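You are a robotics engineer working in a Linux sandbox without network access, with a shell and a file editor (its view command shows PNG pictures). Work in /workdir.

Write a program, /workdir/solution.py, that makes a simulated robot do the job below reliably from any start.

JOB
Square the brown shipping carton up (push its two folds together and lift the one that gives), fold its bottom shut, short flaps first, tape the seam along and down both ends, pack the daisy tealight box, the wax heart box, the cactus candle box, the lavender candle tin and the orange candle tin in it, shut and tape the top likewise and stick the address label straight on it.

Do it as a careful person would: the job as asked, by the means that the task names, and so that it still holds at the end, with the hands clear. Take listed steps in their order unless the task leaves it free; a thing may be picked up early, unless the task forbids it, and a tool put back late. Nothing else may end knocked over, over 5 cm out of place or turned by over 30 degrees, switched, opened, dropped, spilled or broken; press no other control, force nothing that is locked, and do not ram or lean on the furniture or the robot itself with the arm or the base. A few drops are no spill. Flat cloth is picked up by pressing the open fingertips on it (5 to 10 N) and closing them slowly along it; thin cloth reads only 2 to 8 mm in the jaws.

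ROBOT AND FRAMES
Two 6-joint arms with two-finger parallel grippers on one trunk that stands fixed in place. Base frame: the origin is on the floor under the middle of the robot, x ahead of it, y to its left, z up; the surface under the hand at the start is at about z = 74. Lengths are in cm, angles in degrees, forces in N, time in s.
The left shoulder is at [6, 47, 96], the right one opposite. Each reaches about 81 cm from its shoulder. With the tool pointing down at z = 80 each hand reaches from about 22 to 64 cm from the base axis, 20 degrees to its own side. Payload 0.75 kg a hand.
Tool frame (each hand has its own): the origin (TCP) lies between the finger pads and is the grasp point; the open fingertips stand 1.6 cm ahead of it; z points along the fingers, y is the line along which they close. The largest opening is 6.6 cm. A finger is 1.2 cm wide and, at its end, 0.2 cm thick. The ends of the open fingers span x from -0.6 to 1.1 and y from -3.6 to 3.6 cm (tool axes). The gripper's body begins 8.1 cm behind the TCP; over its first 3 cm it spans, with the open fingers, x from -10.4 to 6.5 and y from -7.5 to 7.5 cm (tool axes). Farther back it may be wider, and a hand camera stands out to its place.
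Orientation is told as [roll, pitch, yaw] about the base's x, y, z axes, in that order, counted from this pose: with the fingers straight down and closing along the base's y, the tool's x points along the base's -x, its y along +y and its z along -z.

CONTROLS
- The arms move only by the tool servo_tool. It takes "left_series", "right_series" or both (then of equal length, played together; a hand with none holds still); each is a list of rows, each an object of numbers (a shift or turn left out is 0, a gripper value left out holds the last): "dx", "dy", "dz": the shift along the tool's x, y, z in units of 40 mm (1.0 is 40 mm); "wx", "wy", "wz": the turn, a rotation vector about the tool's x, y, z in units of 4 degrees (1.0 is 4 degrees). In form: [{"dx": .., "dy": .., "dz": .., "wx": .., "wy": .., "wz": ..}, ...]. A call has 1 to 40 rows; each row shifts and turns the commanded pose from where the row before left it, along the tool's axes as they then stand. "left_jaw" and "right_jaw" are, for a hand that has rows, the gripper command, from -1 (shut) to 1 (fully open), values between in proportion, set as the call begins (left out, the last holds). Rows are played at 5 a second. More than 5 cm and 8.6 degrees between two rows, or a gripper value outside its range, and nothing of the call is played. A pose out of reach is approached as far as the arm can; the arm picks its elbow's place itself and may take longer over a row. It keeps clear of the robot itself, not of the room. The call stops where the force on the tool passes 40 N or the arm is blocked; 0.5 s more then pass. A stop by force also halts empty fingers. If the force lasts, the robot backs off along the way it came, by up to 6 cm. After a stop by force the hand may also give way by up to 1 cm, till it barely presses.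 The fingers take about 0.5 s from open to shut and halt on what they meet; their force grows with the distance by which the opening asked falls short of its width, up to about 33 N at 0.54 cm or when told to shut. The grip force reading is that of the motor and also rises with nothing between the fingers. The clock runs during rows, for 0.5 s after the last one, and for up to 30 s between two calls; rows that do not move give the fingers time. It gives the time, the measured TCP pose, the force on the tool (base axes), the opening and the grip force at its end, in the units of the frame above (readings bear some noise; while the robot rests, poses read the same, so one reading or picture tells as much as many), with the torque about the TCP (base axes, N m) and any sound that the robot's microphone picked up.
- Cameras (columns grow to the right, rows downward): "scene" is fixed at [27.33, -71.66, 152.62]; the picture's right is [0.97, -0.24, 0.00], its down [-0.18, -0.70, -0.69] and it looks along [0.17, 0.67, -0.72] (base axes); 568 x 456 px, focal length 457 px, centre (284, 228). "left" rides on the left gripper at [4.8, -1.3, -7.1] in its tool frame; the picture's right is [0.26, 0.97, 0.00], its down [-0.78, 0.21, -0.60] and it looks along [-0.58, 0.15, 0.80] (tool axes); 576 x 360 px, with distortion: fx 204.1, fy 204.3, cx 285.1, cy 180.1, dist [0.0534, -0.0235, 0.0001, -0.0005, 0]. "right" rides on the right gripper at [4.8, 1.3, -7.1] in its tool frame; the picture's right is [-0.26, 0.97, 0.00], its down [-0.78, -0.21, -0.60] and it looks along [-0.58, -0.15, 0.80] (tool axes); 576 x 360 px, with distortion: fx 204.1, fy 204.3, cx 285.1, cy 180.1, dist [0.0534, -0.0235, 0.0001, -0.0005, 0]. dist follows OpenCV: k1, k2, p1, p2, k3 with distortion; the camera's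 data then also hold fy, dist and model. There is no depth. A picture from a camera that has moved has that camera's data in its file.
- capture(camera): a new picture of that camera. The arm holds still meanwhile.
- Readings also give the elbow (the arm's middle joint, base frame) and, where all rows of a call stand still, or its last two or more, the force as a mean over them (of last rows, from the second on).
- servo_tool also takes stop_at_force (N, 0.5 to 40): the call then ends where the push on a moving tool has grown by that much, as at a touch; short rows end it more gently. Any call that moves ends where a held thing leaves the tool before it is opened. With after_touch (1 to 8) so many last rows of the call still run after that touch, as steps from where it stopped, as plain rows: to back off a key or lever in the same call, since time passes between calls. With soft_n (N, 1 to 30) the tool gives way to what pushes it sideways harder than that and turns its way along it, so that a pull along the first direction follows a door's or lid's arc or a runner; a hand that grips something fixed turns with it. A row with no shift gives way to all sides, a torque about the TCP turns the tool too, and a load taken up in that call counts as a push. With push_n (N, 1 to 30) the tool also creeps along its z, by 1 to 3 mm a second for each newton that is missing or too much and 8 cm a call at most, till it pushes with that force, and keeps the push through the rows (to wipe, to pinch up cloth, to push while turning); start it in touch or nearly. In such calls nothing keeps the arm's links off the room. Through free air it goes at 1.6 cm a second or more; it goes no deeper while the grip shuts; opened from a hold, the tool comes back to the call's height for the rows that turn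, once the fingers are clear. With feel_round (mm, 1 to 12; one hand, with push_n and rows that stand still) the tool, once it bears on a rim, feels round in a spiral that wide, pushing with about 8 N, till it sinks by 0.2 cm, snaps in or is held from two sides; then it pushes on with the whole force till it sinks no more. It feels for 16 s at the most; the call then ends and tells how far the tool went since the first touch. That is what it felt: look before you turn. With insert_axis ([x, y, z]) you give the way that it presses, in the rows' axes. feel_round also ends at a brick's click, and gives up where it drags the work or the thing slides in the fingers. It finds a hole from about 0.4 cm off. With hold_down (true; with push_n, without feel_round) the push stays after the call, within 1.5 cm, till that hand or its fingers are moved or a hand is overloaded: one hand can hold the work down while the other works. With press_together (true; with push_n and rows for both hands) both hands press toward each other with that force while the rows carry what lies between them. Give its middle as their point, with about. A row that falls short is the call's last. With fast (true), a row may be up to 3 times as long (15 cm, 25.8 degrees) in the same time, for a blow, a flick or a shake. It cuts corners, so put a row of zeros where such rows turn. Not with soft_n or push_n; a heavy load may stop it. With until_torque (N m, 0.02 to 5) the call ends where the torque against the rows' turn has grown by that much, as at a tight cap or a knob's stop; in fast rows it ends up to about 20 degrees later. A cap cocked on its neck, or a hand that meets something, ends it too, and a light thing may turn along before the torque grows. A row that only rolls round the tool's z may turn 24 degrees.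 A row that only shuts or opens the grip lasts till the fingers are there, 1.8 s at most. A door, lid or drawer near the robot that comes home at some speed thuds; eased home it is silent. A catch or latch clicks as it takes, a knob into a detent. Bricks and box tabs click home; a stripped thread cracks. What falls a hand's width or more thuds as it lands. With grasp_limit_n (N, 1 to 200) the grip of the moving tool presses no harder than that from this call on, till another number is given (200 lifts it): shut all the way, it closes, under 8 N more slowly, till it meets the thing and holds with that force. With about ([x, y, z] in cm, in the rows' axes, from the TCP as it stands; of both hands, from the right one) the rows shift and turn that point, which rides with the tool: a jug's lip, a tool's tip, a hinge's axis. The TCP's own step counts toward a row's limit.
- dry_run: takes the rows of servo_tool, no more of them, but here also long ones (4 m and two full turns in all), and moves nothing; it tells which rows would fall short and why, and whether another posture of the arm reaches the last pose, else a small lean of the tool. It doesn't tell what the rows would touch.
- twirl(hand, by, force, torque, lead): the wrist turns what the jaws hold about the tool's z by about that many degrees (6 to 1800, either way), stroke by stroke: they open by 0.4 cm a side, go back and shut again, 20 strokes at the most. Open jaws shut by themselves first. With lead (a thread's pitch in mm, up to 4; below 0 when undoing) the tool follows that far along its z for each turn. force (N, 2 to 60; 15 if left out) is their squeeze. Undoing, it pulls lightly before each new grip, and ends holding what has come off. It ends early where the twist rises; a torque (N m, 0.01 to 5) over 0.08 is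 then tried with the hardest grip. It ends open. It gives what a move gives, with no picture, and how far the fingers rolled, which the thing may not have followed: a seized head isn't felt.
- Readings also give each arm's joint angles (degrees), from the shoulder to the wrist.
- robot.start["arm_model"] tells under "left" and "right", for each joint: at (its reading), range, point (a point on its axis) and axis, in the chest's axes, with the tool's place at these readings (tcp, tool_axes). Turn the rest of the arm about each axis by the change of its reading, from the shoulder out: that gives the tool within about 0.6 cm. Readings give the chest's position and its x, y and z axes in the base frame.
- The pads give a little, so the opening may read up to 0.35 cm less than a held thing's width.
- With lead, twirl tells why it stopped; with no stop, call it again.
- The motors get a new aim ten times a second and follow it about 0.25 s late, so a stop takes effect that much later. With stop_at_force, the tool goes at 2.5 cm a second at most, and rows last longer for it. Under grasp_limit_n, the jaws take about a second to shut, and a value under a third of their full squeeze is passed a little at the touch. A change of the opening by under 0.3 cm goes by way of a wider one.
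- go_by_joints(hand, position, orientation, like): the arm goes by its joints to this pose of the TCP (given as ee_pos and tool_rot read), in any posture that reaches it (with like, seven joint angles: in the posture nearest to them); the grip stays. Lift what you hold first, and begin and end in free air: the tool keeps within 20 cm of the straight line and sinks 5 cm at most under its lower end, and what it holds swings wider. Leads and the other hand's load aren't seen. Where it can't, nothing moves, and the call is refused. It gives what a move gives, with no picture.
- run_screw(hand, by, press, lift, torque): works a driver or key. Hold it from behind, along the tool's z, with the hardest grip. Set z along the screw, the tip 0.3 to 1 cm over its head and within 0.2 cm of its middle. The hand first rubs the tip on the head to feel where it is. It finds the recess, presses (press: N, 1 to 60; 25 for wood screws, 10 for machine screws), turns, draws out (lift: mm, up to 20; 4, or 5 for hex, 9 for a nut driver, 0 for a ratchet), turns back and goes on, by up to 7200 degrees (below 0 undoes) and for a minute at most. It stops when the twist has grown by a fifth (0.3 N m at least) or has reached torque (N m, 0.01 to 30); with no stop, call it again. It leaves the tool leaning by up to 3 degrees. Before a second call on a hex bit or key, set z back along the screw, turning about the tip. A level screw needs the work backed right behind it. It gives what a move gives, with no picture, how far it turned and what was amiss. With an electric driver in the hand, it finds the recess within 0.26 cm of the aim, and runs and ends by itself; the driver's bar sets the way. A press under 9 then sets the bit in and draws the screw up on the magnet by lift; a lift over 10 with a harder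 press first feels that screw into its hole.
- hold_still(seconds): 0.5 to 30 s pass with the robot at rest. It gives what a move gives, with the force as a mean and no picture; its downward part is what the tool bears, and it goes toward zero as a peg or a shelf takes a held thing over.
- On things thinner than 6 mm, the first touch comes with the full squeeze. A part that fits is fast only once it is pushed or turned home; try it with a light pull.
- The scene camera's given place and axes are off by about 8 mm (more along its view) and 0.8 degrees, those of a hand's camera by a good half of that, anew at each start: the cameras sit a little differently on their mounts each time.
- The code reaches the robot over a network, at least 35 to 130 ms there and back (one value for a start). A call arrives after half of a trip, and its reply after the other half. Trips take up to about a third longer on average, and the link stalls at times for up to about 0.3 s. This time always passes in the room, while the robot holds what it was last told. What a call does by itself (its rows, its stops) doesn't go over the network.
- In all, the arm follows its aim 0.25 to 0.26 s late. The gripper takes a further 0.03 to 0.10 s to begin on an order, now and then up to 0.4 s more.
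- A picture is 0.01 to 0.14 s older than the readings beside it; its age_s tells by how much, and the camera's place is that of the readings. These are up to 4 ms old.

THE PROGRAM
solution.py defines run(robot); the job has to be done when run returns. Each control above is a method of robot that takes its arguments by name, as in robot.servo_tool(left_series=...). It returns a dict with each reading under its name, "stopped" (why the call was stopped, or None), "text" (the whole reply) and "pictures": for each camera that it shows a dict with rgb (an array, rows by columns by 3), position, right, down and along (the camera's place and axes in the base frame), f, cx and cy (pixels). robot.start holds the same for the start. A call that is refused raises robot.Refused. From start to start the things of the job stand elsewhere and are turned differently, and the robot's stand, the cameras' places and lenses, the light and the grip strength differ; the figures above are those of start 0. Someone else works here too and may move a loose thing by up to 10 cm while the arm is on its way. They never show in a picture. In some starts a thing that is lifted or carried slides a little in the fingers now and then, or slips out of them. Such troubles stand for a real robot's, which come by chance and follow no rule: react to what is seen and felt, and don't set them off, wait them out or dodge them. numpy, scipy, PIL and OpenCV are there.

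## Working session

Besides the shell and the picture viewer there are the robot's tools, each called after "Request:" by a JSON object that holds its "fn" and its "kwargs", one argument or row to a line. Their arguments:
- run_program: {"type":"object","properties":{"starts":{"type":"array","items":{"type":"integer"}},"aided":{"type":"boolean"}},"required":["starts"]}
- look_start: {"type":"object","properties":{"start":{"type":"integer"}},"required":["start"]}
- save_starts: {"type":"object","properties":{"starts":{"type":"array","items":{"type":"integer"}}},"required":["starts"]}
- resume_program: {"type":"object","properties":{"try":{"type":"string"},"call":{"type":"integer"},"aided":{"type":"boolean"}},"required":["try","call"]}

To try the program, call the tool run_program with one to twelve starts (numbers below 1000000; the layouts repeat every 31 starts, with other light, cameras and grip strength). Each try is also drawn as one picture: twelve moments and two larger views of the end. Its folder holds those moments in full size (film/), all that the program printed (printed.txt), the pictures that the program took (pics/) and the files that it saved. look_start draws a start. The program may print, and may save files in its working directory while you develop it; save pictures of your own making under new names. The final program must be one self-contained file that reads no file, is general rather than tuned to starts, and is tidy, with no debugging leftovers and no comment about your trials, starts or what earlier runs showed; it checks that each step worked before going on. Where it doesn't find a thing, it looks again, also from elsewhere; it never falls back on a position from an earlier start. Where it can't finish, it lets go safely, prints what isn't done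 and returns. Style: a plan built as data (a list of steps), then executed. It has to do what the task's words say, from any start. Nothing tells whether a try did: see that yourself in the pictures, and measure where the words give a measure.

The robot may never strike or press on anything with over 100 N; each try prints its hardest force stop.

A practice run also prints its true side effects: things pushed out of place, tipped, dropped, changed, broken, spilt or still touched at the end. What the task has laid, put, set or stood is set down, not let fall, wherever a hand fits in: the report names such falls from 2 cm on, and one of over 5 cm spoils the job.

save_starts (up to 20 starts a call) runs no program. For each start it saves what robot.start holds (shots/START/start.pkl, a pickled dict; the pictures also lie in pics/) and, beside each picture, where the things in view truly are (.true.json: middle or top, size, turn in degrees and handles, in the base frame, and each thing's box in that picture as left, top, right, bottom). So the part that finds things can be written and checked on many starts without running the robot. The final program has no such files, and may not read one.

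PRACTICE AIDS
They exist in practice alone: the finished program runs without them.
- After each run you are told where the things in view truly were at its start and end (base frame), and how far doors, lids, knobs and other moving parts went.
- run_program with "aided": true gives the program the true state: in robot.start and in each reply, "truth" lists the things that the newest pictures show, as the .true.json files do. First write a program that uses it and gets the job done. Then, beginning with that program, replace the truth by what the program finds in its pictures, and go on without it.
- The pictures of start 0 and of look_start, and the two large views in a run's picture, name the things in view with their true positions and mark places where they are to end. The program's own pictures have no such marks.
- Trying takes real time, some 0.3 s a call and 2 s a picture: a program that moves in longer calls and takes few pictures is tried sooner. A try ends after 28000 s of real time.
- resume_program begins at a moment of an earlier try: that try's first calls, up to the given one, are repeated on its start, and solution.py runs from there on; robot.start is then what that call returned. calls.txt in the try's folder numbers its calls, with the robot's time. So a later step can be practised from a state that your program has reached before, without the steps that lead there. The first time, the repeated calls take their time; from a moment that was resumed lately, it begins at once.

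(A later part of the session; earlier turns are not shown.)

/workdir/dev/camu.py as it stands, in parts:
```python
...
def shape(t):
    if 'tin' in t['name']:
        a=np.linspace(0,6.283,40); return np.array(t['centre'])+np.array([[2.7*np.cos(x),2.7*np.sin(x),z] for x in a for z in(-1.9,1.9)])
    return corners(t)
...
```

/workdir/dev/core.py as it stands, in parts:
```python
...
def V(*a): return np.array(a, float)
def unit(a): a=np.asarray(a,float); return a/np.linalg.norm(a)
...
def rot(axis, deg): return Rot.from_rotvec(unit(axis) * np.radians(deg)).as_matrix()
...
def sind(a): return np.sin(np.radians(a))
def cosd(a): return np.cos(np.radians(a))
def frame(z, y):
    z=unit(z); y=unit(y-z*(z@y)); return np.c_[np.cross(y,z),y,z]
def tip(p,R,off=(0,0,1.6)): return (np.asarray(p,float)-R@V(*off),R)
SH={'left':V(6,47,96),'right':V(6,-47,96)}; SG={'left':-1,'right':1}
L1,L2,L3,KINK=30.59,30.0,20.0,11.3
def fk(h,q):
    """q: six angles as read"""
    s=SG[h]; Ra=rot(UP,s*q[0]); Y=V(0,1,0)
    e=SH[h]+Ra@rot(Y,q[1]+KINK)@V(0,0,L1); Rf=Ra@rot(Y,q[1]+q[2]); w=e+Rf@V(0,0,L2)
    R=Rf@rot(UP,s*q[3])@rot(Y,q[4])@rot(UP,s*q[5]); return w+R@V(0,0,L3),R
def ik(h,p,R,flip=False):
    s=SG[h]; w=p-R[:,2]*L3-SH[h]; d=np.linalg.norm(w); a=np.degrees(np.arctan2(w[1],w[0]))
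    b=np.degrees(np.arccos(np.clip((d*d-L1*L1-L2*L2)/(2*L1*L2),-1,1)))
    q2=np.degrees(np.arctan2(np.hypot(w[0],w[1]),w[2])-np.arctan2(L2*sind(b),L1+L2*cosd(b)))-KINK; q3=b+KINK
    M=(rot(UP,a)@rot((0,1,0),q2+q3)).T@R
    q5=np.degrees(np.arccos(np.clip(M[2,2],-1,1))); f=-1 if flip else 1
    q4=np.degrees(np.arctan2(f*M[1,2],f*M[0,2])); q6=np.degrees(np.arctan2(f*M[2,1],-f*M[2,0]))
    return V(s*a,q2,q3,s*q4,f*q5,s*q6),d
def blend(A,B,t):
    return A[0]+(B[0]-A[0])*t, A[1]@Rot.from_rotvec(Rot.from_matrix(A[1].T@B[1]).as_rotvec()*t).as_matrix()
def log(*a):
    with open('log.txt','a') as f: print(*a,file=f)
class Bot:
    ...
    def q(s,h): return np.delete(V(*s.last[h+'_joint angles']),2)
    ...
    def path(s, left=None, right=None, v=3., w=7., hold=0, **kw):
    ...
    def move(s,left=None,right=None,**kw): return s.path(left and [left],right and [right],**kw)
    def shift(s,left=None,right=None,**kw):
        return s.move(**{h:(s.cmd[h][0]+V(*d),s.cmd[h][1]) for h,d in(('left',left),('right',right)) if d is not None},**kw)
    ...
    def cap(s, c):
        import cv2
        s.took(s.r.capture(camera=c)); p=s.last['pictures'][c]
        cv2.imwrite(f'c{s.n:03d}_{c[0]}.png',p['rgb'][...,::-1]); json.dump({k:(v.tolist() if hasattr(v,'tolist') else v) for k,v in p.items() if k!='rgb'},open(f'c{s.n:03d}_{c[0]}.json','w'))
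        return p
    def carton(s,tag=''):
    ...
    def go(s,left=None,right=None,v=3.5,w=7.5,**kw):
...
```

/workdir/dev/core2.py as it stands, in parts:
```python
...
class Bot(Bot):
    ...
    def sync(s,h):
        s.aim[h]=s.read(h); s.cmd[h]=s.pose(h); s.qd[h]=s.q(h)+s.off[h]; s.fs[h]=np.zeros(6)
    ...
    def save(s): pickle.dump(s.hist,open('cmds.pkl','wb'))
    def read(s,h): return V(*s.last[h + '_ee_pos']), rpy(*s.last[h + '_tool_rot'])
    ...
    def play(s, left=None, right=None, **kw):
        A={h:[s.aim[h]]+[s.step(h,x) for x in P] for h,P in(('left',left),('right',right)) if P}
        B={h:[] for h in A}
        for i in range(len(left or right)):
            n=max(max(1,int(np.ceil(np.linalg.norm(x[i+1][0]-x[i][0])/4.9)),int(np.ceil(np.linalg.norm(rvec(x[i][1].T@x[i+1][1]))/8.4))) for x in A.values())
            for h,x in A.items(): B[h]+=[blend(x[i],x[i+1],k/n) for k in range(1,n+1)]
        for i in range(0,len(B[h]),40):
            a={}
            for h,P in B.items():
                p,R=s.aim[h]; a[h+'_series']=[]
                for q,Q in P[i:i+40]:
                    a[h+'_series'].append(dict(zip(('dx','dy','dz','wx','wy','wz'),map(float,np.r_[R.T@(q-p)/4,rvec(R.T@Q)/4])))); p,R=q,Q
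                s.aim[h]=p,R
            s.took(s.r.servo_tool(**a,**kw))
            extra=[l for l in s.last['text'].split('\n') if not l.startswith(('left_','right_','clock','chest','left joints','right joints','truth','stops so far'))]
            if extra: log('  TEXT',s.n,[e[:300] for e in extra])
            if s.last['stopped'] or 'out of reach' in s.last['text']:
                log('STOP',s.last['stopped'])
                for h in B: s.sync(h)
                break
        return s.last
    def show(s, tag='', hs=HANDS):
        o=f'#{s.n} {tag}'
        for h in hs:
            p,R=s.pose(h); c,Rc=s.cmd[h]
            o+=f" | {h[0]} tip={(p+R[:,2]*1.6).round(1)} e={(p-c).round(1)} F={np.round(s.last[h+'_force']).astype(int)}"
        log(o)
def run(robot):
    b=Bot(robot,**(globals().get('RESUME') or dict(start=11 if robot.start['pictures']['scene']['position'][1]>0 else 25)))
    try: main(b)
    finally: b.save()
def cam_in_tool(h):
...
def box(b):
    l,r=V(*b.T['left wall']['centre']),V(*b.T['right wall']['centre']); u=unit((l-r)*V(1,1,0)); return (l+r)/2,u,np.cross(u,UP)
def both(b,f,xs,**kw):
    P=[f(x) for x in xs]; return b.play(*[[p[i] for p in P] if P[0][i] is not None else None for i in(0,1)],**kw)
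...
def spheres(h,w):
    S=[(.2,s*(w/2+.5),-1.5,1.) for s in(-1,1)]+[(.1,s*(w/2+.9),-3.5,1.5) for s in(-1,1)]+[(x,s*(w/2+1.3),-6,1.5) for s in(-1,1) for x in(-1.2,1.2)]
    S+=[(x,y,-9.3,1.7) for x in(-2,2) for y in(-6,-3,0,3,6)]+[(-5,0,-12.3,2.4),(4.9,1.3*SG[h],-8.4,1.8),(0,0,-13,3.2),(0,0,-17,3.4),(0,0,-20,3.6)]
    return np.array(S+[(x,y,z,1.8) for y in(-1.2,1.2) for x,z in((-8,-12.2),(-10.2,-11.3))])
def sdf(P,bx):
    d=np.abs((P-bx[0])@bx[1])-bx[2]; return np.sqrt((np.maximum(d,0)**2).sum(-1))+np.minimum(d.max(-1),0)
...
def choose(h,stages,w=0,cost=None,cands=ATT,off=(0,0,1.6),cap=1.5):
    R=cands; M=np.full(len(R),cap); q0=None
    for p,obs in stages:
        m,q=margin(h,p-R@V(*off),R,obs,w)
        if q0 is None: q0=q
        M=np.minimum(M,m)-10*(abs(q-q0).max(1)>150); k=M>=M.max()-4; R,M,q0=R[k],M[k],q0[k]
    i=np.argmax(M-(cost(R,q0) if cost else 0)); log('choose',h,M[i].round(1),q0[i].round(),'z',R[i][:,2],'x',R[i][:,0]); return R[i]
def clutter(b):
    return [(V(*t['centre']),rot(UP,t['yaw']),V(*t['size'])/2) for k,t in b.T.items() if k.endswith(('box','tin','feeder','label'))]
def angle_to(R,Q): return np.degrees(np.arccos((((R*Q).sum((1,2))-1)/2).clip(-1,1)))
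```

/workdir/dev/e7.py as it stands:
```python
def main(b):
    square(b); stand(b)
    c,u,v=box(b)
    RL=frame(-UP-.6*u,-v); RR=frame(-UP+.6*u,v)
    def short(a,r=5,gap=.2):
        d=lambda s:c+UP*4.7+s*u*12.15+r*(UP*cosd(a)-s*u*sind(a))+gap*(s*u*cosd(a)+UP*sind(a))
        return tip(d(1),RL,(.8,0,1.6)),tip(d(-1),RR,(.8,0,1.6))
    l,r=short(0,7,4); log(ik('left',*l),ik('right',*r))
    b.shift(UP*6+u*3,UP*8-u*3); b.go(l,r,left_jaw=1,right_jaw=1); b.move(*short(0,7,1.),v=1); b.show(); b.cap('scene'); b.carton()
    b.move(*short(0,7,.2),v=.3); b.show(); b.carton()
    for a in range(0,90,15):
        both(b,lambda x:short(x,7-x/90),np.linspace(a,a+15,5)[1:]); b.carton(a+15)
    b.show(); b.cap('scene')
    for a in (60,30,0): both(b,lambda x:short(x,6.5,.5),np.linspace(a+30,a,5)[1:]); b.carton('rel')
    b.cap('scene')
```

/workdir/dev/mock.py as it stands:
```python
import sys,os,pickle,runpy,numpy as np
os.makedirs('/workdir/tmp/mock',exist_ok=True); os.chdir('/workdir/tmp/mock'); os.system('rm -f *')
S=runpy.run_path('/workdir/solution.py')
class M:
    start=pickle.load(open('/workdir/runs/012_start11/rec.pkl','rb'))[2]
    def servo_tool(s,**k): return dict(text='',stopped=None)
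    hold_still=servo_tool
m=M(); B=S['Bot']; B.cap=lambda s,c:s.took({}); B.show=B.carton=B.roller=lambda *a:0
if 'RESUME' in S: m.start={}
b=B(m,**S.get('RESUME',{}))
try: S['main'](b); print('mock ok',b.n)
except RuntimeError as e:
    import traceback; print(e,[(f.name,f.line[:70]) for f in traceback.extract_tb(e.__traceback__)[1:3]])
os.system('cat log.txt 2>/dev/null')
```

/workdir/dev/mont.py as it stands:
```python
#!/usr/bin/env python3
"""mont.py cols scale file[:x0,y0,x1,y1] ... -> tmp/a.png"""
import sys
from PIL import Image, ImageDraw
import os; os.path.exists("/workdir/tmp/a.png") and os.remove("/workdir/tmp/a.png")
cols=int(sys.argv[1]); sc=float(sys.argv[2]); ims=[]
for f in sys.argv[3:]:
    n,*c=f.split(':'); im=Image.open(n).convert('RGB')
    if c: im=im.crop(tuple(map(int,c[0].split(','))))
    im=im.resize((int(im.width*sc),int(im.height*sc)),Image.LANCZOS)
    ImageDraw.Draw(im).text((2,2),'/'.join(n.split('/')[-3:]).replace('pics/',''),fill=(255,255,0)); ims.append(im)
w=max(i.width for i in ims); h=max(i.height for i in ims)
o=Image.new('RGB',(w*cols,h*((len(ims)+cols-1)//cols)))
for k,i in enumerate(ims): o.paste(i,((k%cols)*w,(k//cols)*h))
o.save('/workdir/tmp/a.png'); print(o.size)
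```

```bash
cd /workdir && sed -i "s/text=''/text='clock'/" dev/mock.py; dev/lg; dev/mont.py 3 .9 $(ls $(dev/last)/c0*.png | tail -3)
```

```text
choose left 1.3 [ 45. 47. 87. 54. 28. 106.] z [ 0.04 -0.59 -0.81] x [ 0.25 -0.78 0.58]
#2 | l tip=[40.2 1.9 74.3] e=[-0.1 -0. 0.1] F=[-5 7 7] | r tip=[ 44.9 -41.5 74.1] e=[ 0. 0.1 -0. ] F=[ 0 0 13]
#5 | l tip=[40.5 0.1 76.1] e=[-0. 0.4 -1.2] F=[ 8 -5 -7] | r tip=[ 43.4 -24.2 90.4] e=[ 0.3 -0.1 0.3] F=[-8 -6 5]
#5 t=14.8 carton [42.0, -12.9, 74.2] yaw -84.0 tilt 0 | lW [40.7, -0.2, 82.8] 93.8 | lB 0 fB 0 bB 0 lT 0 fT 0 bT 0
#6 | l tip=[40.4 0. 74.4] e=[-0.1 0.2 0.2] F=[-9 14 13] | r tip=[ 43.4 -24.1 90.4] e=[ 0.3 -0. 0.3] F=[-4 -4 7]
#6 t=17.0 carton [42.0, -12.9, 74.2] yaw -84.0 tilt 0 | lW [40.7, -0.1, 82.8] 94.1 | lB 0 fB 0 bB 0 lT 0 fT 0 bT 0
#7 t=18.6 carton [41.8, -12.3, 74.8] yaw -84.0 tilt 3 | lW [40.6, -0.5, 82.9] 84.7 | lB 0 fB 0 bB 0 lT 0 fT 0 bT 0
#9 t=20.0 carton [41.4, -9.6, 74.2] yaw -84.0 tilt 0 | lW [40.9, -4.7, 79.0] 32.0 | lB -0 rB -0 fB 0 bB 0 lT -0 bT 0
choose left 1.5 [ 37. 37. 107. 115. 52. 44.] z [ 0.08 -0.95 -0.31] x [ 0.2 -0.29 0.94]
 TEXT 11 ['stopped in row 3 (right hand): the force on the tool passed its limit at 42 N (the readings are from after the stop); the commanded pose is now the measured one']
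STOP stopped in row 3 (right hand): the force on the tool passed its limit at 42 N (the readings are from after the stop); the commanded pose is now the measured one
#11 | l tip=[41.9 -2.5 82.9] e=[0. 0. 0.] F=[ 7 -7 -8] | r tip=[ 45.4 -39. 87.1] e=[0. 0. 0.] F=[11 -1 -1]
 TEXT 12 ['stopped in row 8 (right hand): the force on the tool passed its limit at 51 N (the readings are from after the stop); the commanded pose is now the measured one']
STOP stopped in row 8 (right hand): the force on the tool passed its limit at 51 N (the readings are from after the stop); the commanded pose is now the measured one
#12 | l tip=[42.1 -4.5 83.8] e=[0. 0. 0.] F=[ 4 -5 -2] | r tip=[ 45.4 -38.7 87. ] e=[0. 0. 0.] F=[1 0 2]
#12 t=28.4 carton [41.4, -9.6, 74.2] yaw -84.0 tilt 0 | lW [40.9, -4.7, 79.0] 32.0 | lB -0 rB -0 fB 0 lT -0 fT 0
 TEXT 13 ['stopped in row 3 (right hand): the force on the tool passed its limit at 61 N (the readings are from after the stop); the commanded pose is now the measured one']
STOP stopped in row 3 (right hand): the force on the tool passed its limit at 61 N (the readings are from after the stop); the commanded pose is now the measured one
#13 | l tip=[41.6 -5.3 82. ] e=[0. 0. 0.] F=[ 8 -9 -8] | r tip=[ 46.3 -37.2 87. ] e=[0. 0. 0.] F=[2 2 6]
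#13 t=29.5 carton [41.4, -9.6, 74.2] yaw -84.0 tilt 0 | lW [40.9, -4.7, 79.0] 32.0 | lB -0 rB -0 fB 0 lT -0 fT 0
#16 t=36.6 carton [41.6, -9.4, 74.2] yaw -86.0 tilt 0 | lW [41.3, -5.4, 77.2] 18.2 | lB 0 rB -0 bB 0 lT 0 fT 0 bT 0
#17 | l tip=[43.2 2.2 89.9] e=[0.2 0. 2.2] F=[0 0 4] | r tip=[ 46.3 -20.9 87.4] e=[-0.1 -0.3 -0.3] F=[-7 -1 5]
#17 t=38.2 carton [41.6, -9.4, 74.2] yaw -86.0 tilt 0 | lW [41.3, -5.9, 75.3] 4.6 | lB 0 rB -0 bB 0 lT 0 fT 0 bT 0
#19 t=40.2 carton [41.6, -9.4, 74.2] yaw -86.0 tilt 0 | lW [41.3, -5.9, 75.2] 4.3 | lB 0 rB -0 bB 0 lT 0 bT 0
(1533, 410)
```

View /workdir/tmp/a.png

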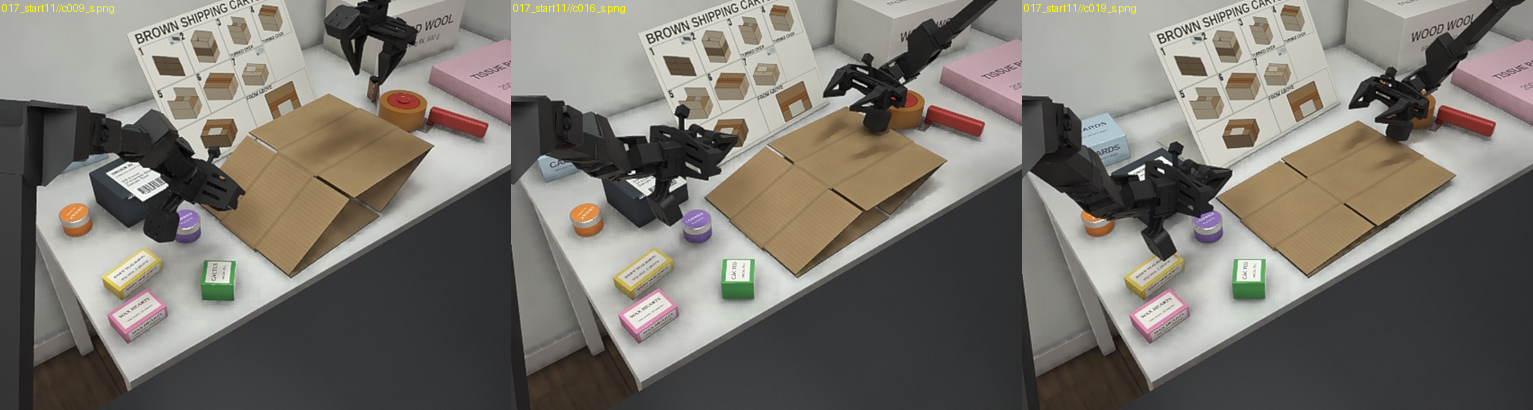

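```bash
cd /workdir
python3 - <<'E'
s=open('/workdir/dev/core2.py').read()
s=s.replace("""                for h in B: s.sync(h)
                break""","""                for h in B: s.sync(h)
                if 'stop_at_force' not in kw: s.cap('scene'); s.show(); s.carton(); raise RuntimeError('stopped')
                break""")
s=s.replace("    finally: b.save()","    except RuntimeError as e: log('ABORT',e)\n    finally: b.save()")
s=s.replace("""    l,r=V(*b.T['left wall']['centre']),V(*b.T['right wall']['centre']); u""","""    if 'right wall' not in b.T: return V(42,-12,87.6),V(0,1,0),V(1,0,0)
    l,r=V(*b.T['left wall']['centre']),V(*b.T['right wall']['centre']); u""")
open('/workdir/dev/core2.py','w').write(s)
E
cat > dev/steps.py <<'E'
def square(b,amax=130):
    t=b.T['carton']; u=-V(cosd(t['yaw']),sind(t['yaw']),0); v=np.cross(u,UP); c=V(*t['centre'][:2],74)
    A=c+12*u; B=c-12*u; C=c-29*u; F=np.c_[u,v,UP]
    R1=choose('left',[(A+.2*UP,clutter(b)+[(c+8.5*UP-u,F,V(12,13.6,8.5))]),(A+1.5*u,clutter(b)),(A+15*UP-6*u,[])],cost=lambda R,q:abs(q[:,5])/300)
    RR=frame(-UP,-v); off=(-.3,3.4,1.6)
    L=lambda p:tip(p,R1); Rr=lambda p:tip(p,RR,(-.6,0,1.6))
    b.go(left=L(A+1.5*u+10*UP),right=Rr(C-.7*u+10*UP),left_jaw=-.9,right_jaw=1)
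    b.move(L(A+1.5*u+.2*UP),Rr(C-.7*u+.1*UP),v=1.5); b.show(); b.cap('scene')
    def at(a,sq=.7):
        f=max(0,a-90)
        pa=B+24*(u*cosd(f)+UP*sind(f))+UP*.2; pc=B+17*(-u*cosd(a-f)+UP*sind(a-f))+UP*(-.5); d=unit(pc-pa)
        return L(pa+d*sq*V(1,1,min(1,f/10))),Rr(pc-d*sq)
    b.move(*at(2),v=.5); both(b,at,np.linspace(2,amax,36)); b.show(); b.carton()
    both(b,at,np.linspace(amax,88,12)); b.show(); b.cap('scene'); b.carton()
    R2=frame(u,UP); p=b.cmd['right'][0]+RR@V(*off)
    both(b,lambda f:(None,tip(p,blend((p,RR),(p,R2),f)[1],off)),np.linspace(0,1,20)); b.show(); b.carton()
    lt=A-3.4*v+11.5*UP
    RL=choose('left',[(lt,clutter(b)+[(c+15*UP,F,V(12,16,20))]),(A+21*UP,[]),(A+17*UP+3*v,[]),(A+17*UP+3*v+6*u,[])],cost=lambda R,q:angle_to(R,R1)/200+R[:,:,2]@u)
    b.path(left=[L(A+.5*u+UP),tip(lt+u*.7,RL)],v=2); b.show(); b.carton()
    lt=lt-u*1.2; r=(b.cmd['right'][0]+u*.5,R2); m=c+8.7*UP
    def turned(th,dz):
        Q=rot(u,th); return tip(m+dz*UP+Q@(lt-m),RL),(m+dz*UP+Q@(r[0]-m),Q@r[1])
    b.move(*turned(0,0),v=.5); b.show(); b.carton()
    b.move(*turned(0,9),v=1.5); both(b,lambda a:turned(a,9),np.linspace(0,90,16)[1:]); b.cap('scene'); b.carton()
    b.move(*turned(90,5),v=1); b.show(); b.carton()
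    b.shift(u*4,-u*4,v=.6); b.cap('scene'); b.carton()
E
sed -i 's/square(b); stand(b)/square(b)/' dev/e7.py; dev/mk steps.py e7.py
```

```text
choose left 1.3 [ 45.  47.  87.  54.  28. 106.] z [ 0.04 -0.59 -0.81] x [ 0.25 -0.78  0.58]
choose left 1.5 [ 45.  32. 111. 124.  39.  38.] z [ 0.16 -0.9  -0.41] x [ 0.16 -0.38  0.91]
(array([ 40.78,  24.16,  72.55,  25.62,  64.28, 123.41]), np.float64(52.13978381358201)) (array([ 11.08,   3.5 , 102.29,  32.31,  70.82,  91.13]), np.float64(42.47486296271819))
mock ok 32
```

Request:
{"fn": "run_program", "kwargs": {
  "starts": [11],
  "aided": true
}}

```text
start 11: the program ran to its end; ended at 57 s after 32 calls; force stops 0; side effects: none; picture: runs/018_start11/film.png
truly, at the start (base frame, cm): brown shipping carton middle [41.7, -11.5, 74.2], turned -84.0 degrees; daisy tealight box middle [42.2, 21.9, 75.2], turned -75.0 degrees; brown shipping carton inside top [37.3, -11.9, 82.8], turned -84.0 degrees; wax heart box middle [33.7, 25.1, 75.3], turned -82.0 degrees; cactus candle box middle [31.8, 11.5, 76.0], turned -38.0 degrees; lavender candle tin middle [46.2, 9.4, 75.9], turned -85.0 degrees; orange candle tin middle [59.5, 24.9, 75.9], turned 122.0 degrees; address label middle [57.1, 12.1, 81.5], turned -80.0 degrees; brown shipping carton left bottom flap middle [32.4, -8.9, 74.9], turned to 0.0 degrees (shut 90.0, open 0.0); brown shipping carton front bottom flap middle [32.4, -12.4, 74.2], turned to 0.0 degrees (shut 90.0, open 0.0); brown shipping carton left wall middle [41.4, -8.0, 74.9], turned to 2.0 degrees (shut 90.0, open 0.0); brown shipping carton back bottom flap middle [34.0, -29.3, 75.2], turned to 0.0 degrees (shut 90.0, open 0.0); brown shipping carton left top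 flap middle [50.3, -7.1, 74.9], turned to 0.0 degrees (shut 90.0, open 0.0); label feeder middle [59.7, 12.6, 77.7], turned -80.0 degrees; brown shipping carton front top flap middle [51.1, -10.6, 74.2], turned to 0.0 degrees (shut 90.0, open 0.0); brown shipping carton back wall middle [43.4, -28.4, 75.2], turned to 178.0 degrees (shut 90.0, open 0.0)
truly, at the end (base frame, cm): brown shipping carton middle [32.6, -13.2, 87.6], turned -85.0 degrees; daisy tealight box middle [42.2, 21.9, 75.2], turned -75.0 degrees; wax heart box middle [33.7, 25.1, 75.3], turned -82.0 degrees; cactus candle box middle [31.8, 11.5, 76.0], turned -38.0 degrees; lavender candle tin middle [46.2, 9.4, 75.9], turned -85.0 degrees; orange candle tin middle [59.5, 24.9, 75.9], turned 122.0 degrees; address label middle [57.1, 12.1, 81.5], turned -80.0 degrees; brown shipping carton left bottom flap middle [40.3, -3.6, 95.2], turned to 48.0 degrees (shut 90.0, open 0.0); brown shipping carton right bottom flap middle [42.1, -21.5, 95.3], turned to 47.0 degrees (shut 90.0, open 0.0); brown shipping carton left wall middle [40.1, -0.4, 87.6], turned to 88.6 degrees (shut 90.0, open 0.0); brown shipping carton right wall middle [42.4, -24.7, 87.6], turned to 88.6 degrees (shut 90.0, open 0.0); brown shipping carton front bottom flap middle [32.6, -13.2, 97.0], turned to 0.5 degrees (shut 90.0, open 0.0); brown shipping carton back bottom flap middle [49.9, -11.9, 97.0], turned to 0.0 degrees (shut 90.0, open 0.0); brown shipping carton left top flap middle [40.1, -0.4, 78.7], turned to -0.0 degrees (shut 90.0, open 0.0); brown shipping carton back wall middle [49.9, -11.9, 87.6], turned to 91.4 degrees (shut 90.0, open 0.0); brown shipping carton right top flap middle [42.4, -24.7, 78.7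], turned to -0.0 degrees (shut 90.0, open 0.0)
truly, parts that move: brown shipping carton left bottom flap turns from 90 (shut) to 0 (open) degrees: 0 at the start, 0 to 95.4 on the way, 48 at the end; brown shipping carton front bottom flap turns from 90 (shut) to 0 (open) degrees: 0 at the start, 0 to 0.5 on the way, 0.5 at the end; brown shipping carton left wall turns from 90 (shut) to 0 (open) degrees: 2 at the start, 2 to 133.4 on the way, 88.6 at the end; brown shipping carton back bottom flap turns from 90 (shut) to 0 (open) degrees: 0 at the start, 0 to 0 on the way, 0 at the end; brown shipping carton left top flap turns from 90 (shut) to 0 (open) degrees: 0 at the start, 0 to 0 on the way, -0 at the end; brown shipping carton front top flap turns from 90 (shut) to 0 (open) degrees: 0 at the start, 0 to 2.9 on the way, 2.1 at the end; brown shipping carton back wall turns from 90 (shut) to 0 (open) degrees: 178 at the start, 46.6 to 178 on the way, 91.4 at the end; brown shipping carton back top flap turns from 90 (shut) to 0 (open) degrees: 0 at the start, 0 to 0 on the way, 0 at the end
```

```bash
cd /workdir && dev/lg; dev/mont.py 3 .9 $(ls $(dev/last)/c0*.png | tail -3)
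```

```text
choose left 1.3 [ 45. 47. 87. 54. 28. 106.] z [ 0.04 -0.59 -0.81] x [ 0.25 -0.78 0.58]
#2 | l tip=[40.2 1.9 74.4] e=[-0.1 -0. 0.2] F=[-9 11 11] | r tip=[ 44.9 -41.5 74.1] e=[ 0. 0.1 -0. ] F=[-2 -1 12]
#5 | l tip=[42. -5.2 89.4] e=[ 0.8 0.6 -0.2] F=[-10 15 2] | r tip=[ 43.4 -24.4 90.2] e=[ 0.4 -1. -0.2] F=[ -4 -11 -2]
#5 t=16.1 carton [42.6, -16.7, 80.8] yaw -86.0 tilt 34 | lW [41.9, -5.2, 96.0] 133.4 | lB 0 fB 0 bB 0 lT 0 fT 0 bT 0
#6 | l tip=[40.6 -0.1 74.4] e=[0.1 0.1 0.2] F=[-11 14 17] | r tip=[ 43.1 -24. 90.2] e=[0.1 0. 0.1] F=[10 6 4]
#7 t=19.3 carton [42.0, -14.5, 74.2] yaw -84.0 tilt 0 | lW [40.6, -0.9, 82.8] 99.9 | lB -0 rB -0 bB 0 lT -0 bT 0
#8 | l tip=[40.7 -0.1 74.3] e=[0.2 0. 0.1] F=[-6 8 14] | r tip=[ 39.4 -24. 86.7] e=[0.1 0.1 0. ] F=[2 0 4]
#8 t=24.0 carton [41.9, -13.3, 74.2] yaw -90.0 tilt 0 | lW [42.0, 0.1, 82.8] 97.8 | lB -0 rB -0 fB 0 bB 0 lT -0
choose left 1.5 [ 45. 32. 111. 124. 39. 38.] z [ 0.16 -0.9 -0.41] x [ 0.16 -0.38 0.91]
#9 | l tip=[37.2 0.9 84.7] e=[ 0.2 0.1 -0.8] F=[ 6 -6 -7] | r tip=[ 39.3 -24. 86.7] e=[ 0. 0.1 -0. ] F=[2 0 3]
#9 t=26.3 carton [41.8, -12.8, 74.2] yaw -90.0 tilt 0 | lW [41.8, 0.1, 82.8] 95.1 | lB -0 rB -0 fB 0 bB 0 lT -0
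#10 | l tip=[38.5 0.1 84.9] e=[ 1.3 1.2 -0.6] F=[-9 26 8] | r tip=[ 39.8 -24.5 86.7] e=[ 0.5 -0.8 0. ] F=[ 4 -18 2]
#10 t=27.8 carton [42.7, -12.5, 74.2] yaw -92.0 tilt 0 | lW [43.1, -0.4, 82.9] 89.3 | lB 6 rB -0 fB 0 bB 0 lT -0
#13 t=33.4 carton [33.1, -13.4, 90.4] yaw -85.0 tilt 90 | lW [40.7, -0.6, 89.5] 89.7 | lB 6 rB -0 fB 0 bB 0 lT -0
#14 | l tip=[44.5 0.3 91.9] e=[1.2 0.8 0.8] F=[ 0 9 10] | r tip=[ 47.6 -24.1 91.8] e=[ 0.6 -1.3 0.3] F=[ -7 -15 6]
#14 t=35.0 carton [33.2, -13.2, 87.8] yaw -86.0 tilt 90 | lW [41.0, -0.5, 87.6] 89.9 | lB 2 rB -0 fB 0 bB 0 lT -0
#16 t=37.0 carton [32.8, -13.1, 87.6] yaw -85.0 tilt 90 | lW [40.4, -0.2, 87.6] 90.1 | lB 1 rB -0 fB 0 bB 0 lT -0
(array([ 43.63, 20.28, 78.64, 23.38, 59.07, 130.35]), np.float64(50.42642544213785)) (array([10.19, 6.72, 98.11, 32.1 , 74.63, 86.68]), np.float64(44.02054590710733))
#19 | l tip=[40.3 1.6 98.3] e=[ 0. 0.1 -0.6] F=[-9 10 -3] | r tip=[ 42.8 -26.3 98.7] e=[ 0.1 -0.2 -0.2] F=[-9 -4 -1]
#20 t=42.5 carton [32.8, -13.1, 87.6] yaw -85.0 tilt 90 | lW [40.4, -0.2, 87.6] 90.1 | lB 1 rB -0 fB 0 bB 0 lT -0
#21 | l tip=[40.4 0.8 98.4] e=[ 0.1 0.2 -0.5] F=[-9 10 -3] | r tip=[ 42.6 -25.5 98.7] e=[ 0. -0.2 -0.2] F=[-9 -3 -1]
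#21 t=43.8 carton [32.8, -13.1, 87.6] yaw -85.0 tilt 90 | lW [40.4, -0.2, 87.6] 90.1 | lB 1 rB -0 fB 0 bB 0 lT -0
#22 15 t=45.2 carton [32.7, -13.2, 87.6] yaw -85.0 tilt 90 | lW [40.3, -0.4, 87.6] 89.2 | lB 11 rB 10 fB 0 bB 0 lT -0
#23 30 t=46.6 carton [32.8, -13.2, 87.6] yaw -85.0 tilt 90 | lW [40.3, -0.4, 87.6] 89.2 | lB 27 rB 25 fB 0 bB 0 lT -0
#24 45 t=48.1 carton [32.7, -13.2, 87.6] yaw -85.0 tilt 90 | lW [40.3, -0.4, 87.6] 89.0 | lB 43 rB 42 fB 0 bB 0 lT -0
#25 60 t=49.5 carton [32.6, -13.2, 87.6] yaw -85.0 tilt 90 | lW [40.1, -0.4, 87.6] 88.9 | lB 59 rB 58 fB 0 bB 0 lT -0
#26 75 t=50.9 carton [32.6, -13.3, 87.6] yaw -85.0 tilt 90 | lW [40.2, -0.5, 87.6] 89.3 | lB 76 rB 76 fB 0 bB 0 lT -0
#27 90 t=52.3 carton [32.5, -13.3, 87.6] yaw -85.0 tilt 90 | lW [40.1, -0.5, 87.6] 89.2 | lB 95 rB 94 fB 0 bB 0 lT -0
#27 | l tip=[41.2 -5.6 92.4] e=[ 0.3 -0.1 0.3] F=[ 3 -1 8] | r tip=[ 42. -18.9 92.4] e=[-0.1 0.3 0.3] F=[2 0 8]
#29 rel t=53.9 carton [32.5, -13.2, 87.6] yaw -85.0 tilt 90 | lW [40.1, -0.4, 87.6] 88.9 | lB 65 rB 58 fB 0 bB 0 lT -0 fT 3
#30 rel t=55.3 carton [32.6, -13.2, 87.6] yaw -85.0 tilt 90 | lW [40.1, -0.4, 87.6] 88.6 | lB 48 rB 47 fB 0 bB 0 lT -0 fT 2
#31 rel t=56.7 carton [32.6, -13.2, 87.6] yaw -85.0 tilt 90 | lW [40.1, -0.4, 87.6] 88.6 | lB 48 rB 47 fB 0 bB 0 lT -0 fT 2
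(1533, 410)
```

View /workdir/tmp/a.png

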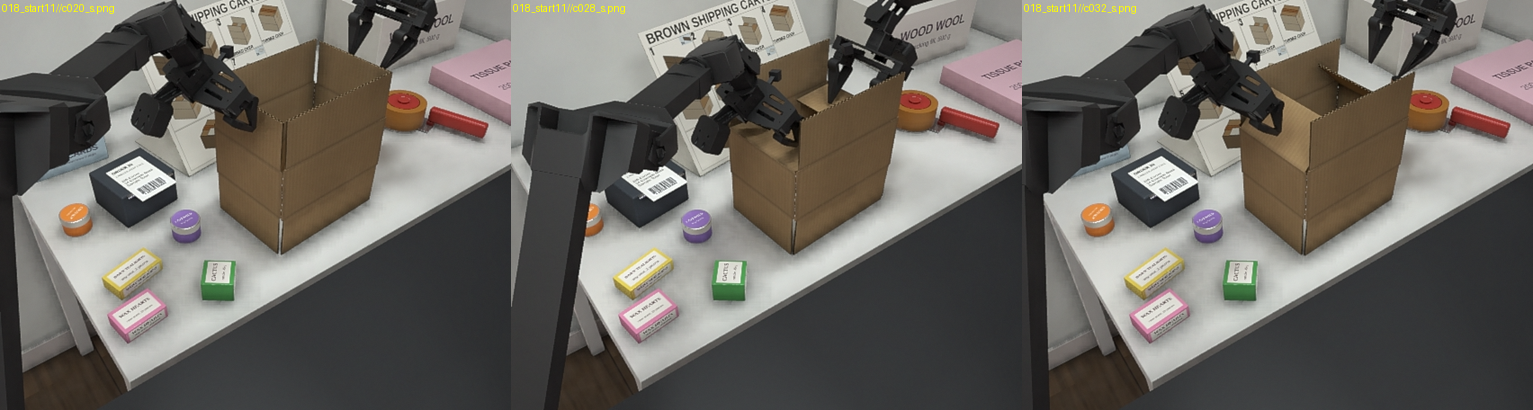

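```bash
cd /workdir
cat > dev/e8.py <<'E'
RESUME=dict(start=11,n0=32,cmds='018_start11')
def main(b):
    c,u,v=box(b)
    def short(a,r=5,gap=.2):
        RL=frame(-UP-.45*u,-v); RR=frame(-UP+.45*u,v)
        d=lambda s:c+UP*4.7+s*u*12.15+r*(UP*cosd(a)-s*u*sind(a))+gap*(s*u*cosd(a)+UP*sind(a))
        return tip(d(1),RL,(0,0,1.6)),tip(d(-1),RR,(0,0,1.6))
    b.move(*short(35,6)); both(b,lambda a:short(a,6-(a-35)/50),np.linspace(35,120,10)); b.carton(120); b.show()
    both(b,lambda a:short(a,4),(125,130,135,140)); b.carton(140); b.show(); b.cap('scene')
    both(b,lambda a:short(a,5),np.linspace(130,30,8)); b.carton('rel')
    RL=frame(-UP-.9*u,-v); RR=frame(-UP+.9*u,v)
    def long(a,r=7,gap=.2):
        d=lambda s:c+UP*5.05+s*v*8.65+r*(UP*cosd(a)-s*v*sind(a))+gap*(s*v*cosd(a)+UP*sind(a))+u*2
        return tip(d(-1),rot(u,25*cosd(a))@RL,(0,-3.5,1.6)),tip(d(1),rot(u,-25*cosd(a))@RR,(0,0,1.6))
    l,r=long(0,7,3); up=lambda p,d:(p[0]+d,p[1])
    b.shift(u*8+UP*2,-u*8+UP*2); b.path([up(l,u*13),l],[up(r,-u*18),r],right_jaw=-.9); b.move(*long(0,7,1),v=1); b.cap('scene'); b.show(); b.carton()
    for a in range(0,90,30):
        both(b,long,np.linspace(a,a+30,8)); b.carton(a+30)
    b.show(); b.cap('scene')
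    b.move(left=tip(c+UP*5.5+u*4,RL),v=.7); b.carton(); b.move(left=tip(c+UP*4.9+u*4,RL),v=.7); b.show(); b.carton()
    b.shift(right=UP*6-u*10); b.cap('scene'); b.show(); b.carton()
E
dev/mk e8.py
```

```text
mock ok 49
```

Request:
{"fn": "resume_program", "kwargs": {
  "try": "018_start11",
  "call": 32,
  "aided": true
}}

```text
start 11: the program ran to its end; ended at 72 s after 11 calls; force stops 1, the hardest at 40 N; side effects: none; picture: runs/019_start11/film.png
truly, at the start (base frame, cm): brown shipping carton middle [41.7, -11.5, 74.2], turned -84.0 degrees; daisy tealight box middle [42.2, 21.9, 75.2], turned -75.0 degrees; brown shipping carton inside top [37.3, -11.9, 82.8], turned -84.0 degrees; wax heart box middle [33.7, 25.1, 75.3], turned -82.0 degrees; cactus candle box middle [31.8, 11.5, 76.0], turned -38.0 degrees; lavender candle tin middle [46.2, 9.4, 75.9], turned -85.0 degrees; orange candle tin middle [59.5, 24.9, 75.9], turned 122.0 degrees; address label middle [57.1, 12.1, 81.5], turned -80.0 degrees; brown shipping carton left bottom flap middle [32.4, -8.9, 74.9], turned to 0.0 degrees (shut 90.0, open 0.0); brown shipping carton front bottom flap middle [32.4, -12.4, 74.2], turned to 0.0 degrees (shut 90.0, open 0.0); brown shipping carton left wall middle [41.4, -8.0, 74.9], turned to 2.0 degrees (shut 90.0, open 0.0); brown shipping carton back bottom flap middle [34.0, -29.3, 75.2], turned to 0.0 degrees (shut 90.0, open 0.0); brown shipping carton left top flap middle [50.3, -7.1, 74.9], turned to 0.0 degrees (shut 90.0, open 0.0); label feeder middle [59.7, 12.6, 77.7], turned -80.0 degrees; brown shipping carton front top flap middle [51.1, -10.6, 74.2], turned to 0.0 degrees (shut 90.0, open 0.0);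 brown shipping carton back wall middle [43.4, -28.4, 75.2], turned to 178.0 degrees (shut 90.0, open 0.0)
truly, at the end (base frame, cm): brown shipping carton middle [42.0, -17.3, 87.6], turned -57.0 degrees; daisy tealight box middle [42.2, 21.9, 75.2], turned -75.0 degrees; wax heart box middle [33.7, 25.1, 75.3], turned -82.0 degrees; cactus candle box middle [31.8, 11.5, 76.0], turned -38.0 degrees; lavender candle tin middle [46.2, 9.4, 75.9], turned -85.0 degrees; orange candle tin middle [59.5, 24.9, 75.9], turned 122.0 degrees; address label middle [57.1, 12.1, 81.5], turned -80.0 degrees; brown shipping carton front bottom flap middle [42.0, -17.3, 97.0], turned to -0.5 degrees (shut 90.0, open 0.0); brown shipping carton right bottom flap middle [54.0, -19.6, 93.7], turned to 71.6 degrees (shut 90.0, open 0.0); brown shipping carton back bottom flap middle [57.0, -8.5, 97.0], turned to 0.1 degrees (shut 90.0, open 0.0); brown shipping carton left bottom flap middle [45.0, -6.2, 93.7], turned to 71.5 degrees (shut 90.0, open 0.0); brown shipping carton back wall middle [57.0, -8.5, 87.6], turned to 92.4 degrees (shut 90.0, open 0.0); brown shipping carton right wall middle [56.1, -23.1, 87.6], turned to 87.6 degrees (shut 90.0, open 0.0); brown shipping carton left wall middle [42.9, -2.6, 87.6], turned to 87.6 degrees (shut 90.0, open 0.0); brown shipping carton front top flap middle [42.1, -17.3, 78.3], turned to 0.7 degrees (shut 90.0, open 0.0); brown shipping carton back top flap middle [56.9, -8.5, 78.3], turned to 1.5 degrees (shut 90.0, open 0.0)
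truly, parts that move: brown shipping carton left bottom flap turns from 90 (shut) to 0 (open) degrees: 0 at the start, 0 to 135.6 on the way, 71.5 at the end; brown shipping carton front bottom flap turns from 90 (shut) to 0 (open) degrees: 0 at the start, -1 to 7.7 on the way, -0.5 at the end; brown shipping carton left wall turns from 90 (shut) to 0 (open) degrees: 2 at the start, 2 to 133.4 on the way, 87.6 at the end; brown shipping carton back bottom flap turns from 90 (shut) to 0 (open) degrees: 0 at the start, 0 to 7.8 on the way, 0.1 at the end; brown shipping carton left top flap turns from 90 (shut) to 0 (open) degrees: 0 at the start, 0 to 0 on the way, -0 at the end; brown shipping carton front top flap turns from 90 (shut) to 0 (open) degrees: 0 at the start, 0 to 3 on the way, 0.7 at the end; brown shipping carton back wall turns from 90 (shut) to 0 (open) degrees: 178 at the start, 46.6 to 178 on the way, 92.4 at the end; brown shipping carton back top flap turns from 90 (shut) to 0 (open) degrees: 0 at the start, -0.6 to 1.5 on the way, 1.5 at the end
```

```bash
cd /workdir && dev/lg; dev/mont.py 4 .8 $(ls $(dev/last)/c0*.png | tail -4)
```

```text
#34 120 t=60.6 carton [32.4, -13.3, 87.6] yaw -84.0 tilt 90 | lW [39.9, -0.5, 87.6] 88.6 | lB 123 rB 120 fB 0 bB 0 lT -0
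#34 | l tip=[40.3 -4.6 90.3] e=[-0.1 -0.4 -0. ] F=[ 11 -16 4] | r tip=[ 41.8 -20.3 90.5] e=[-0.2 0.5 0.2] F=[1 2 8]
#35 140 t=62.1 carton [32.4, -13.3, 87.6] yaw -84.0 tilt 90 | lW [39.8, -0.4, 87.6] 89.2 | lB 136 rB 136 fB -1 bB 0 lT -0
#35 | l tip=[40.1 -3.9 89.6] e=[-0.2 -0.7 0.2] F=[ 13 -20 4] | r tip=[ 41.9 -21.1 89.8] e=[-0.2 0.8 0.4] F=[ 2 6 12]
#37 rel t=64.5 carton [32.6, -13.2, 87.6] yaw -84.0 tilt 90 | lW [40.0, -0.3, 87.6] 88.8 | lB 72 rB 72 fB -1 bB 0 lT -0 fT 2
#41 | l tip=[ 27.1 -12. 100.8] e=[-1.1 -0.2 -0.3] F=[-16 16 -1] | r tip=[ 51.3 -10.3 99.4] e=[ 0.6 -0.6 -0.2] F=[18 3 1]
#41 t=69.7 carton [39.9, -17.4, 87.6] yaw -45.0 tilt 90 | lW [37.6, -2.8, 87.7] 87.7 | lB 72 rB 72 fB 0 bB 0 bT 1
 TEXT 42 ['stopped in row 7 (left hand): the force on the tool passed its limit at 40 N (the readings are from after the stop); the commanded pose is now the measured one']
STOP stopped in row 7 (left hand): the force on the tool passed its limit at 40 N (the readings are from after the stop); the commanded pose is now the measured one
#43 | l tip=[ 29.4 -11.6 100.5] e=[0. 0. 0.] F=[ 7 -8 2] | r tip=[ 49.8 -12.5 99.4] e=[0. 0. 0.] F=[-6 -4 -2]
#43 t=71.8 carton [42.0, -17.3, 87.6] yaw -57.0 tilt 90 | lW [42.9, -2.6, 87.6] 87.6 | lB 72 rB 72 fB -0 bB 0 fT 1
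ABORT stopped
(1816, 364)
```

View /workdir/tmp/a.png

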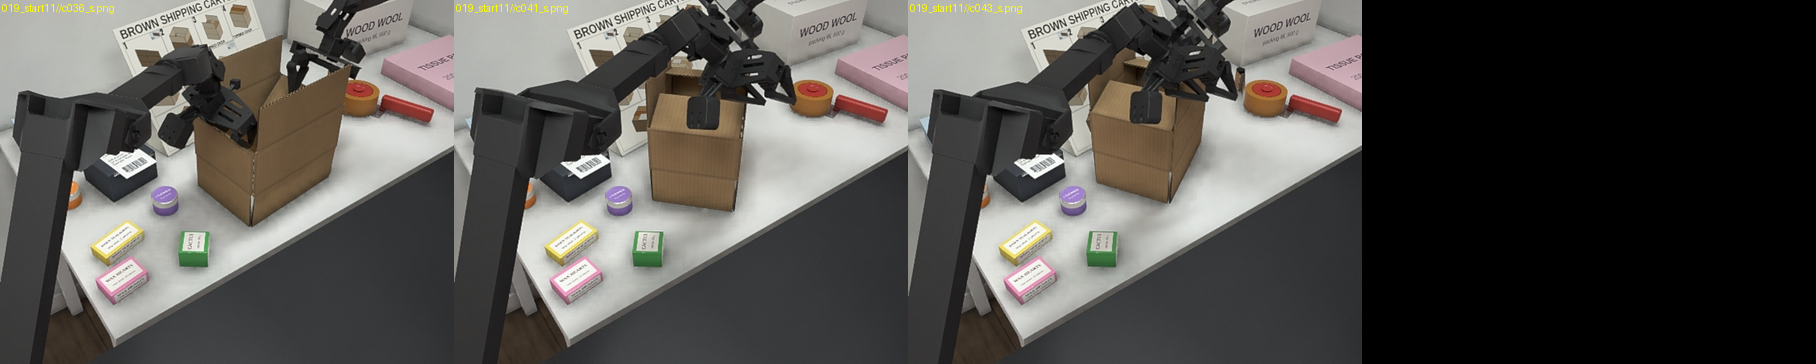

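```bash
cd /workdir
cat >> dev/core2.py <<'E'
def fkv(h,q):
    s=SG[h]; q=np.radians(q); A=Rot.from_euler('ZY',np.c_[s*q[:,0],q[:,1]+np.radians(KINK)]).as_matrix(); F=Rot.from_euler('ZY',np.c_[s*q[:,0],q[:,1]+q[:,2]]).as_matrix()
    R=F@Rot.from_euler('ZYZ',q[:,3:]*V(s,1,s)).as_matrix(); return SH[h]+A[:,:,2]*L1+F[:,:,2]*L2+R[:,:,2]*L3,R,F[:,:,2]
def cloud(h,q,S):
    p,R,f=fkv(h,q); P=p[:,None]+S[:,:3]@R.transpose(0,2,1)
    return np.concatenate([P,(p-R[:,:,2]*L3)[:,None]-f[:,None]*V(5,10,15,20,25)[:,None]],1),np.r_[S[:,3],[3]*5]
def full(b,h,w=None):
    w=b.last[h+'_grip_width'] if w is None else w
    return np.r_[spheres(h,w),[(.25,s*(w/2+.2),.9,.7) for s in(-1,1)],getattr(b,'load',{}).get(h,np.zeros((0,4)))]
def clearance(h,q,S,obs,balls):
    P,r=cloud(h,q,S); m=(P[...,2]-74-r).min(1)
    for bx in obs: m=np.minimum(m,(sdf(P,bx)-r).min(1))
    from scipy.spatial.distance import cdist
    return np.minimum(m,((cdist(P.reshape(-1,3),balls[0])-balls[1]).min(1).reshape(P.shape[:2])-r).min(1))
def route(b,h,goal,obs,w=None,want=2.5):
    o=HANDS[h=='left']; P,r=cloud(o,b.qd[o][None],full(b,o)); balls=P[0],r; S=full(b,h,w)
    q0,q1=b.qd[h],ik(h,*goal)[0]; c0,c1=clearance(h,np.array([q0,q1]),S,obs,balls); W=V(1,1,.8,.35,.35,.25); rng=np.random.default_rng(0)
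    def cost(vias):
        N=np.array([q0,*vias,q1]); s=np.r_[0,np.cumsum(np.linalg.norm(np.diff(N,axis=0)*W,axis=1))]; t=np.linspace(0,s[-1],int(s[-1]/2)+3)
        Q=np.array([np.interp(t,s,x) for x in N.T]).T; need=np.minimum(want,np.minimum(c0+.15*t,c1+.15*(s[-1]-t))-.1)
        bad=np.maximum(need-clearance(h,Q,S,obs,balls),0); return s[-1]+40*bad.max()+3*bad.sum(),bad.max()
    best=np.array([q0+(q1-q0)*f for f in(.25,.75)]); bc=cost(best)
    for i in range(400):
        if bc[1]==0 and (i==0 or i>120): break
        x=best+rng.normal(size=(rng.choice([1,2]),6))*rng.choice([2,5,12])/W**.7*(rng.random((2,1))<.75); x=np.clip(x,V(-30,-40,35,-150,14,-165),V(90,66,165,150,110,165)); c=cost(x)
        if c[0]<bc[0]: best,bc=x,c
    if bc[1]>0 or min(c0,c1)<0: log('route',h,i,np.round([*bc,c0,c1],1))
    return [fk(h,q) for q in best]+[goal]
def travel(b,h,goal,obs,w=None,**kw):
    if w is not None: kw[h+'_jaw']=float(np.clip(w/3.3-1,-1,1))
    return b.go(**{h:route(b,h,goal,obs+clutter(b),w)},**kw)
def armgap(b):
    from scipy.spatial.distance import cdist
    (P,r),(Q,s)=[cloud(h,b.qd[h][None],full(b,h)) for h in HANDS]; return (cdist(P[0],Q[0])-r[:,None]-s).min().round(1)
E
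cat > dev/e8.py <<'E'
RESUME=dict(start=11,n0=37,cmds='019_start11')
def main(b):
    c,u,v=box(b); F=np.c_[u,v,UP]; obs=[(c-UP*3,F,V(12.3,8.8,10.6))]+[(c+s*v*8.65,F,V(12,.2,13.6)) for s in(-1,1)]
    RL=frame(-UP-.9*u,-v); RR=frame(-UP+.9*u,v)
    def long(a,r=7,gap=.2):
        d=lambda s:c+UP*5.05+s*v*8.65+r*(UP*cosd(a)-s*v*sind(a))+gap*(s*v*cosd(a)+UP*sind(a))+u*2
        return tip(d(-1),rot(u,-30*cosd(a))@RL,(0.6,-3.5,1.6)),tip(d(1),rot(u,20*cosd(a))@RR,(0.6,-.3,1.6))
    l,r=long(0,7,2.5)
    travel(b,'left',l,obs); travel(b,'right',r,obs,.3); b.move(*long(0,7,1),v=1); b.cap('scene'); b.show(); b.carton()
    for a in range(0,90,30):
        both(b,long,np.linspace(a,a+30,8)); b.carton(a+30); log(armgap(b))
    b.show(); b.cap('scene')
    b.move(left=tip(c+UP*5.9+u*4,RL),v=.7); b.carton(); log(armgap(b)); b.move(left=tip(c+UP*5.2+u*4,RL),v=.7); b.show(); b.carton()
    b.shift(right=UP*6-u*10); b.cap('scene'); b.show(); b.carton()
E
time dev/mk e8.py
```

```text
BAD goal left [  75.35   23.96   84.55  -33.91   27.37 -177.06] 48.62773560565089
REACH left 48.797853051275055 [  75.66   23.94   84.01  -33.67   28.29 -174.12] [('main', "travel(b,'left',l,obs); travel(b,'right',r,obs,.3); b.move(*long(0,7,1"), ('travel', 'return b.go(**{h:route(b,h,goal,obs+clutter(b),w)},**kw)')]
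real	0m1.055s
user	0m1.091s
sys	0m0.086s
```

```bash
cd /workdir && sed -i 's/rot(u,-30\*cosd(a))/rot(u,-14*cosd(a))/' dev/e8.py; dev/mk e8.py
```

```text
BAD goal right [ 23.67  61.18  11.3   47.41 103.76 129.74] 60.658152611596954
REACH right 60.10920280977709 [ 22.54  50.72  25.75  32.79  97.88 129.23] [('main', "travel(b,'left',l,obs); travel(b,'right',r,obs,.3); b.move(*long(0,7,1"), ('travel', 'return b.go(**{h:route(b,h,goal,obs+clutter(b),w)},**kw)')]
```

```bash
cd /workdir && sed -i 's/rot(u,20\*cosd(a))@RR,(0.6,-.3,1.6)/RR,(0.3,-.9*cosd(a),1.6)/' dev/e8.py; dev/mk e8.py
```

```text
6.7
1.3
-0.1
1.9
mock ok 49
```

```bash
cd /workdir && sed -i 's/RR=frame(-UP+.9\*u,v)/RR=frame(-UP+1.15*u,v)/; s/RL=frame(-UP-.9\*u,-v)/RL=frame(-UP-1.*u,-v)/' dev/e8.py; dev/mk e8.py
```

```text
6.7
1.3
-0.1
2.0
mock ok 49
```

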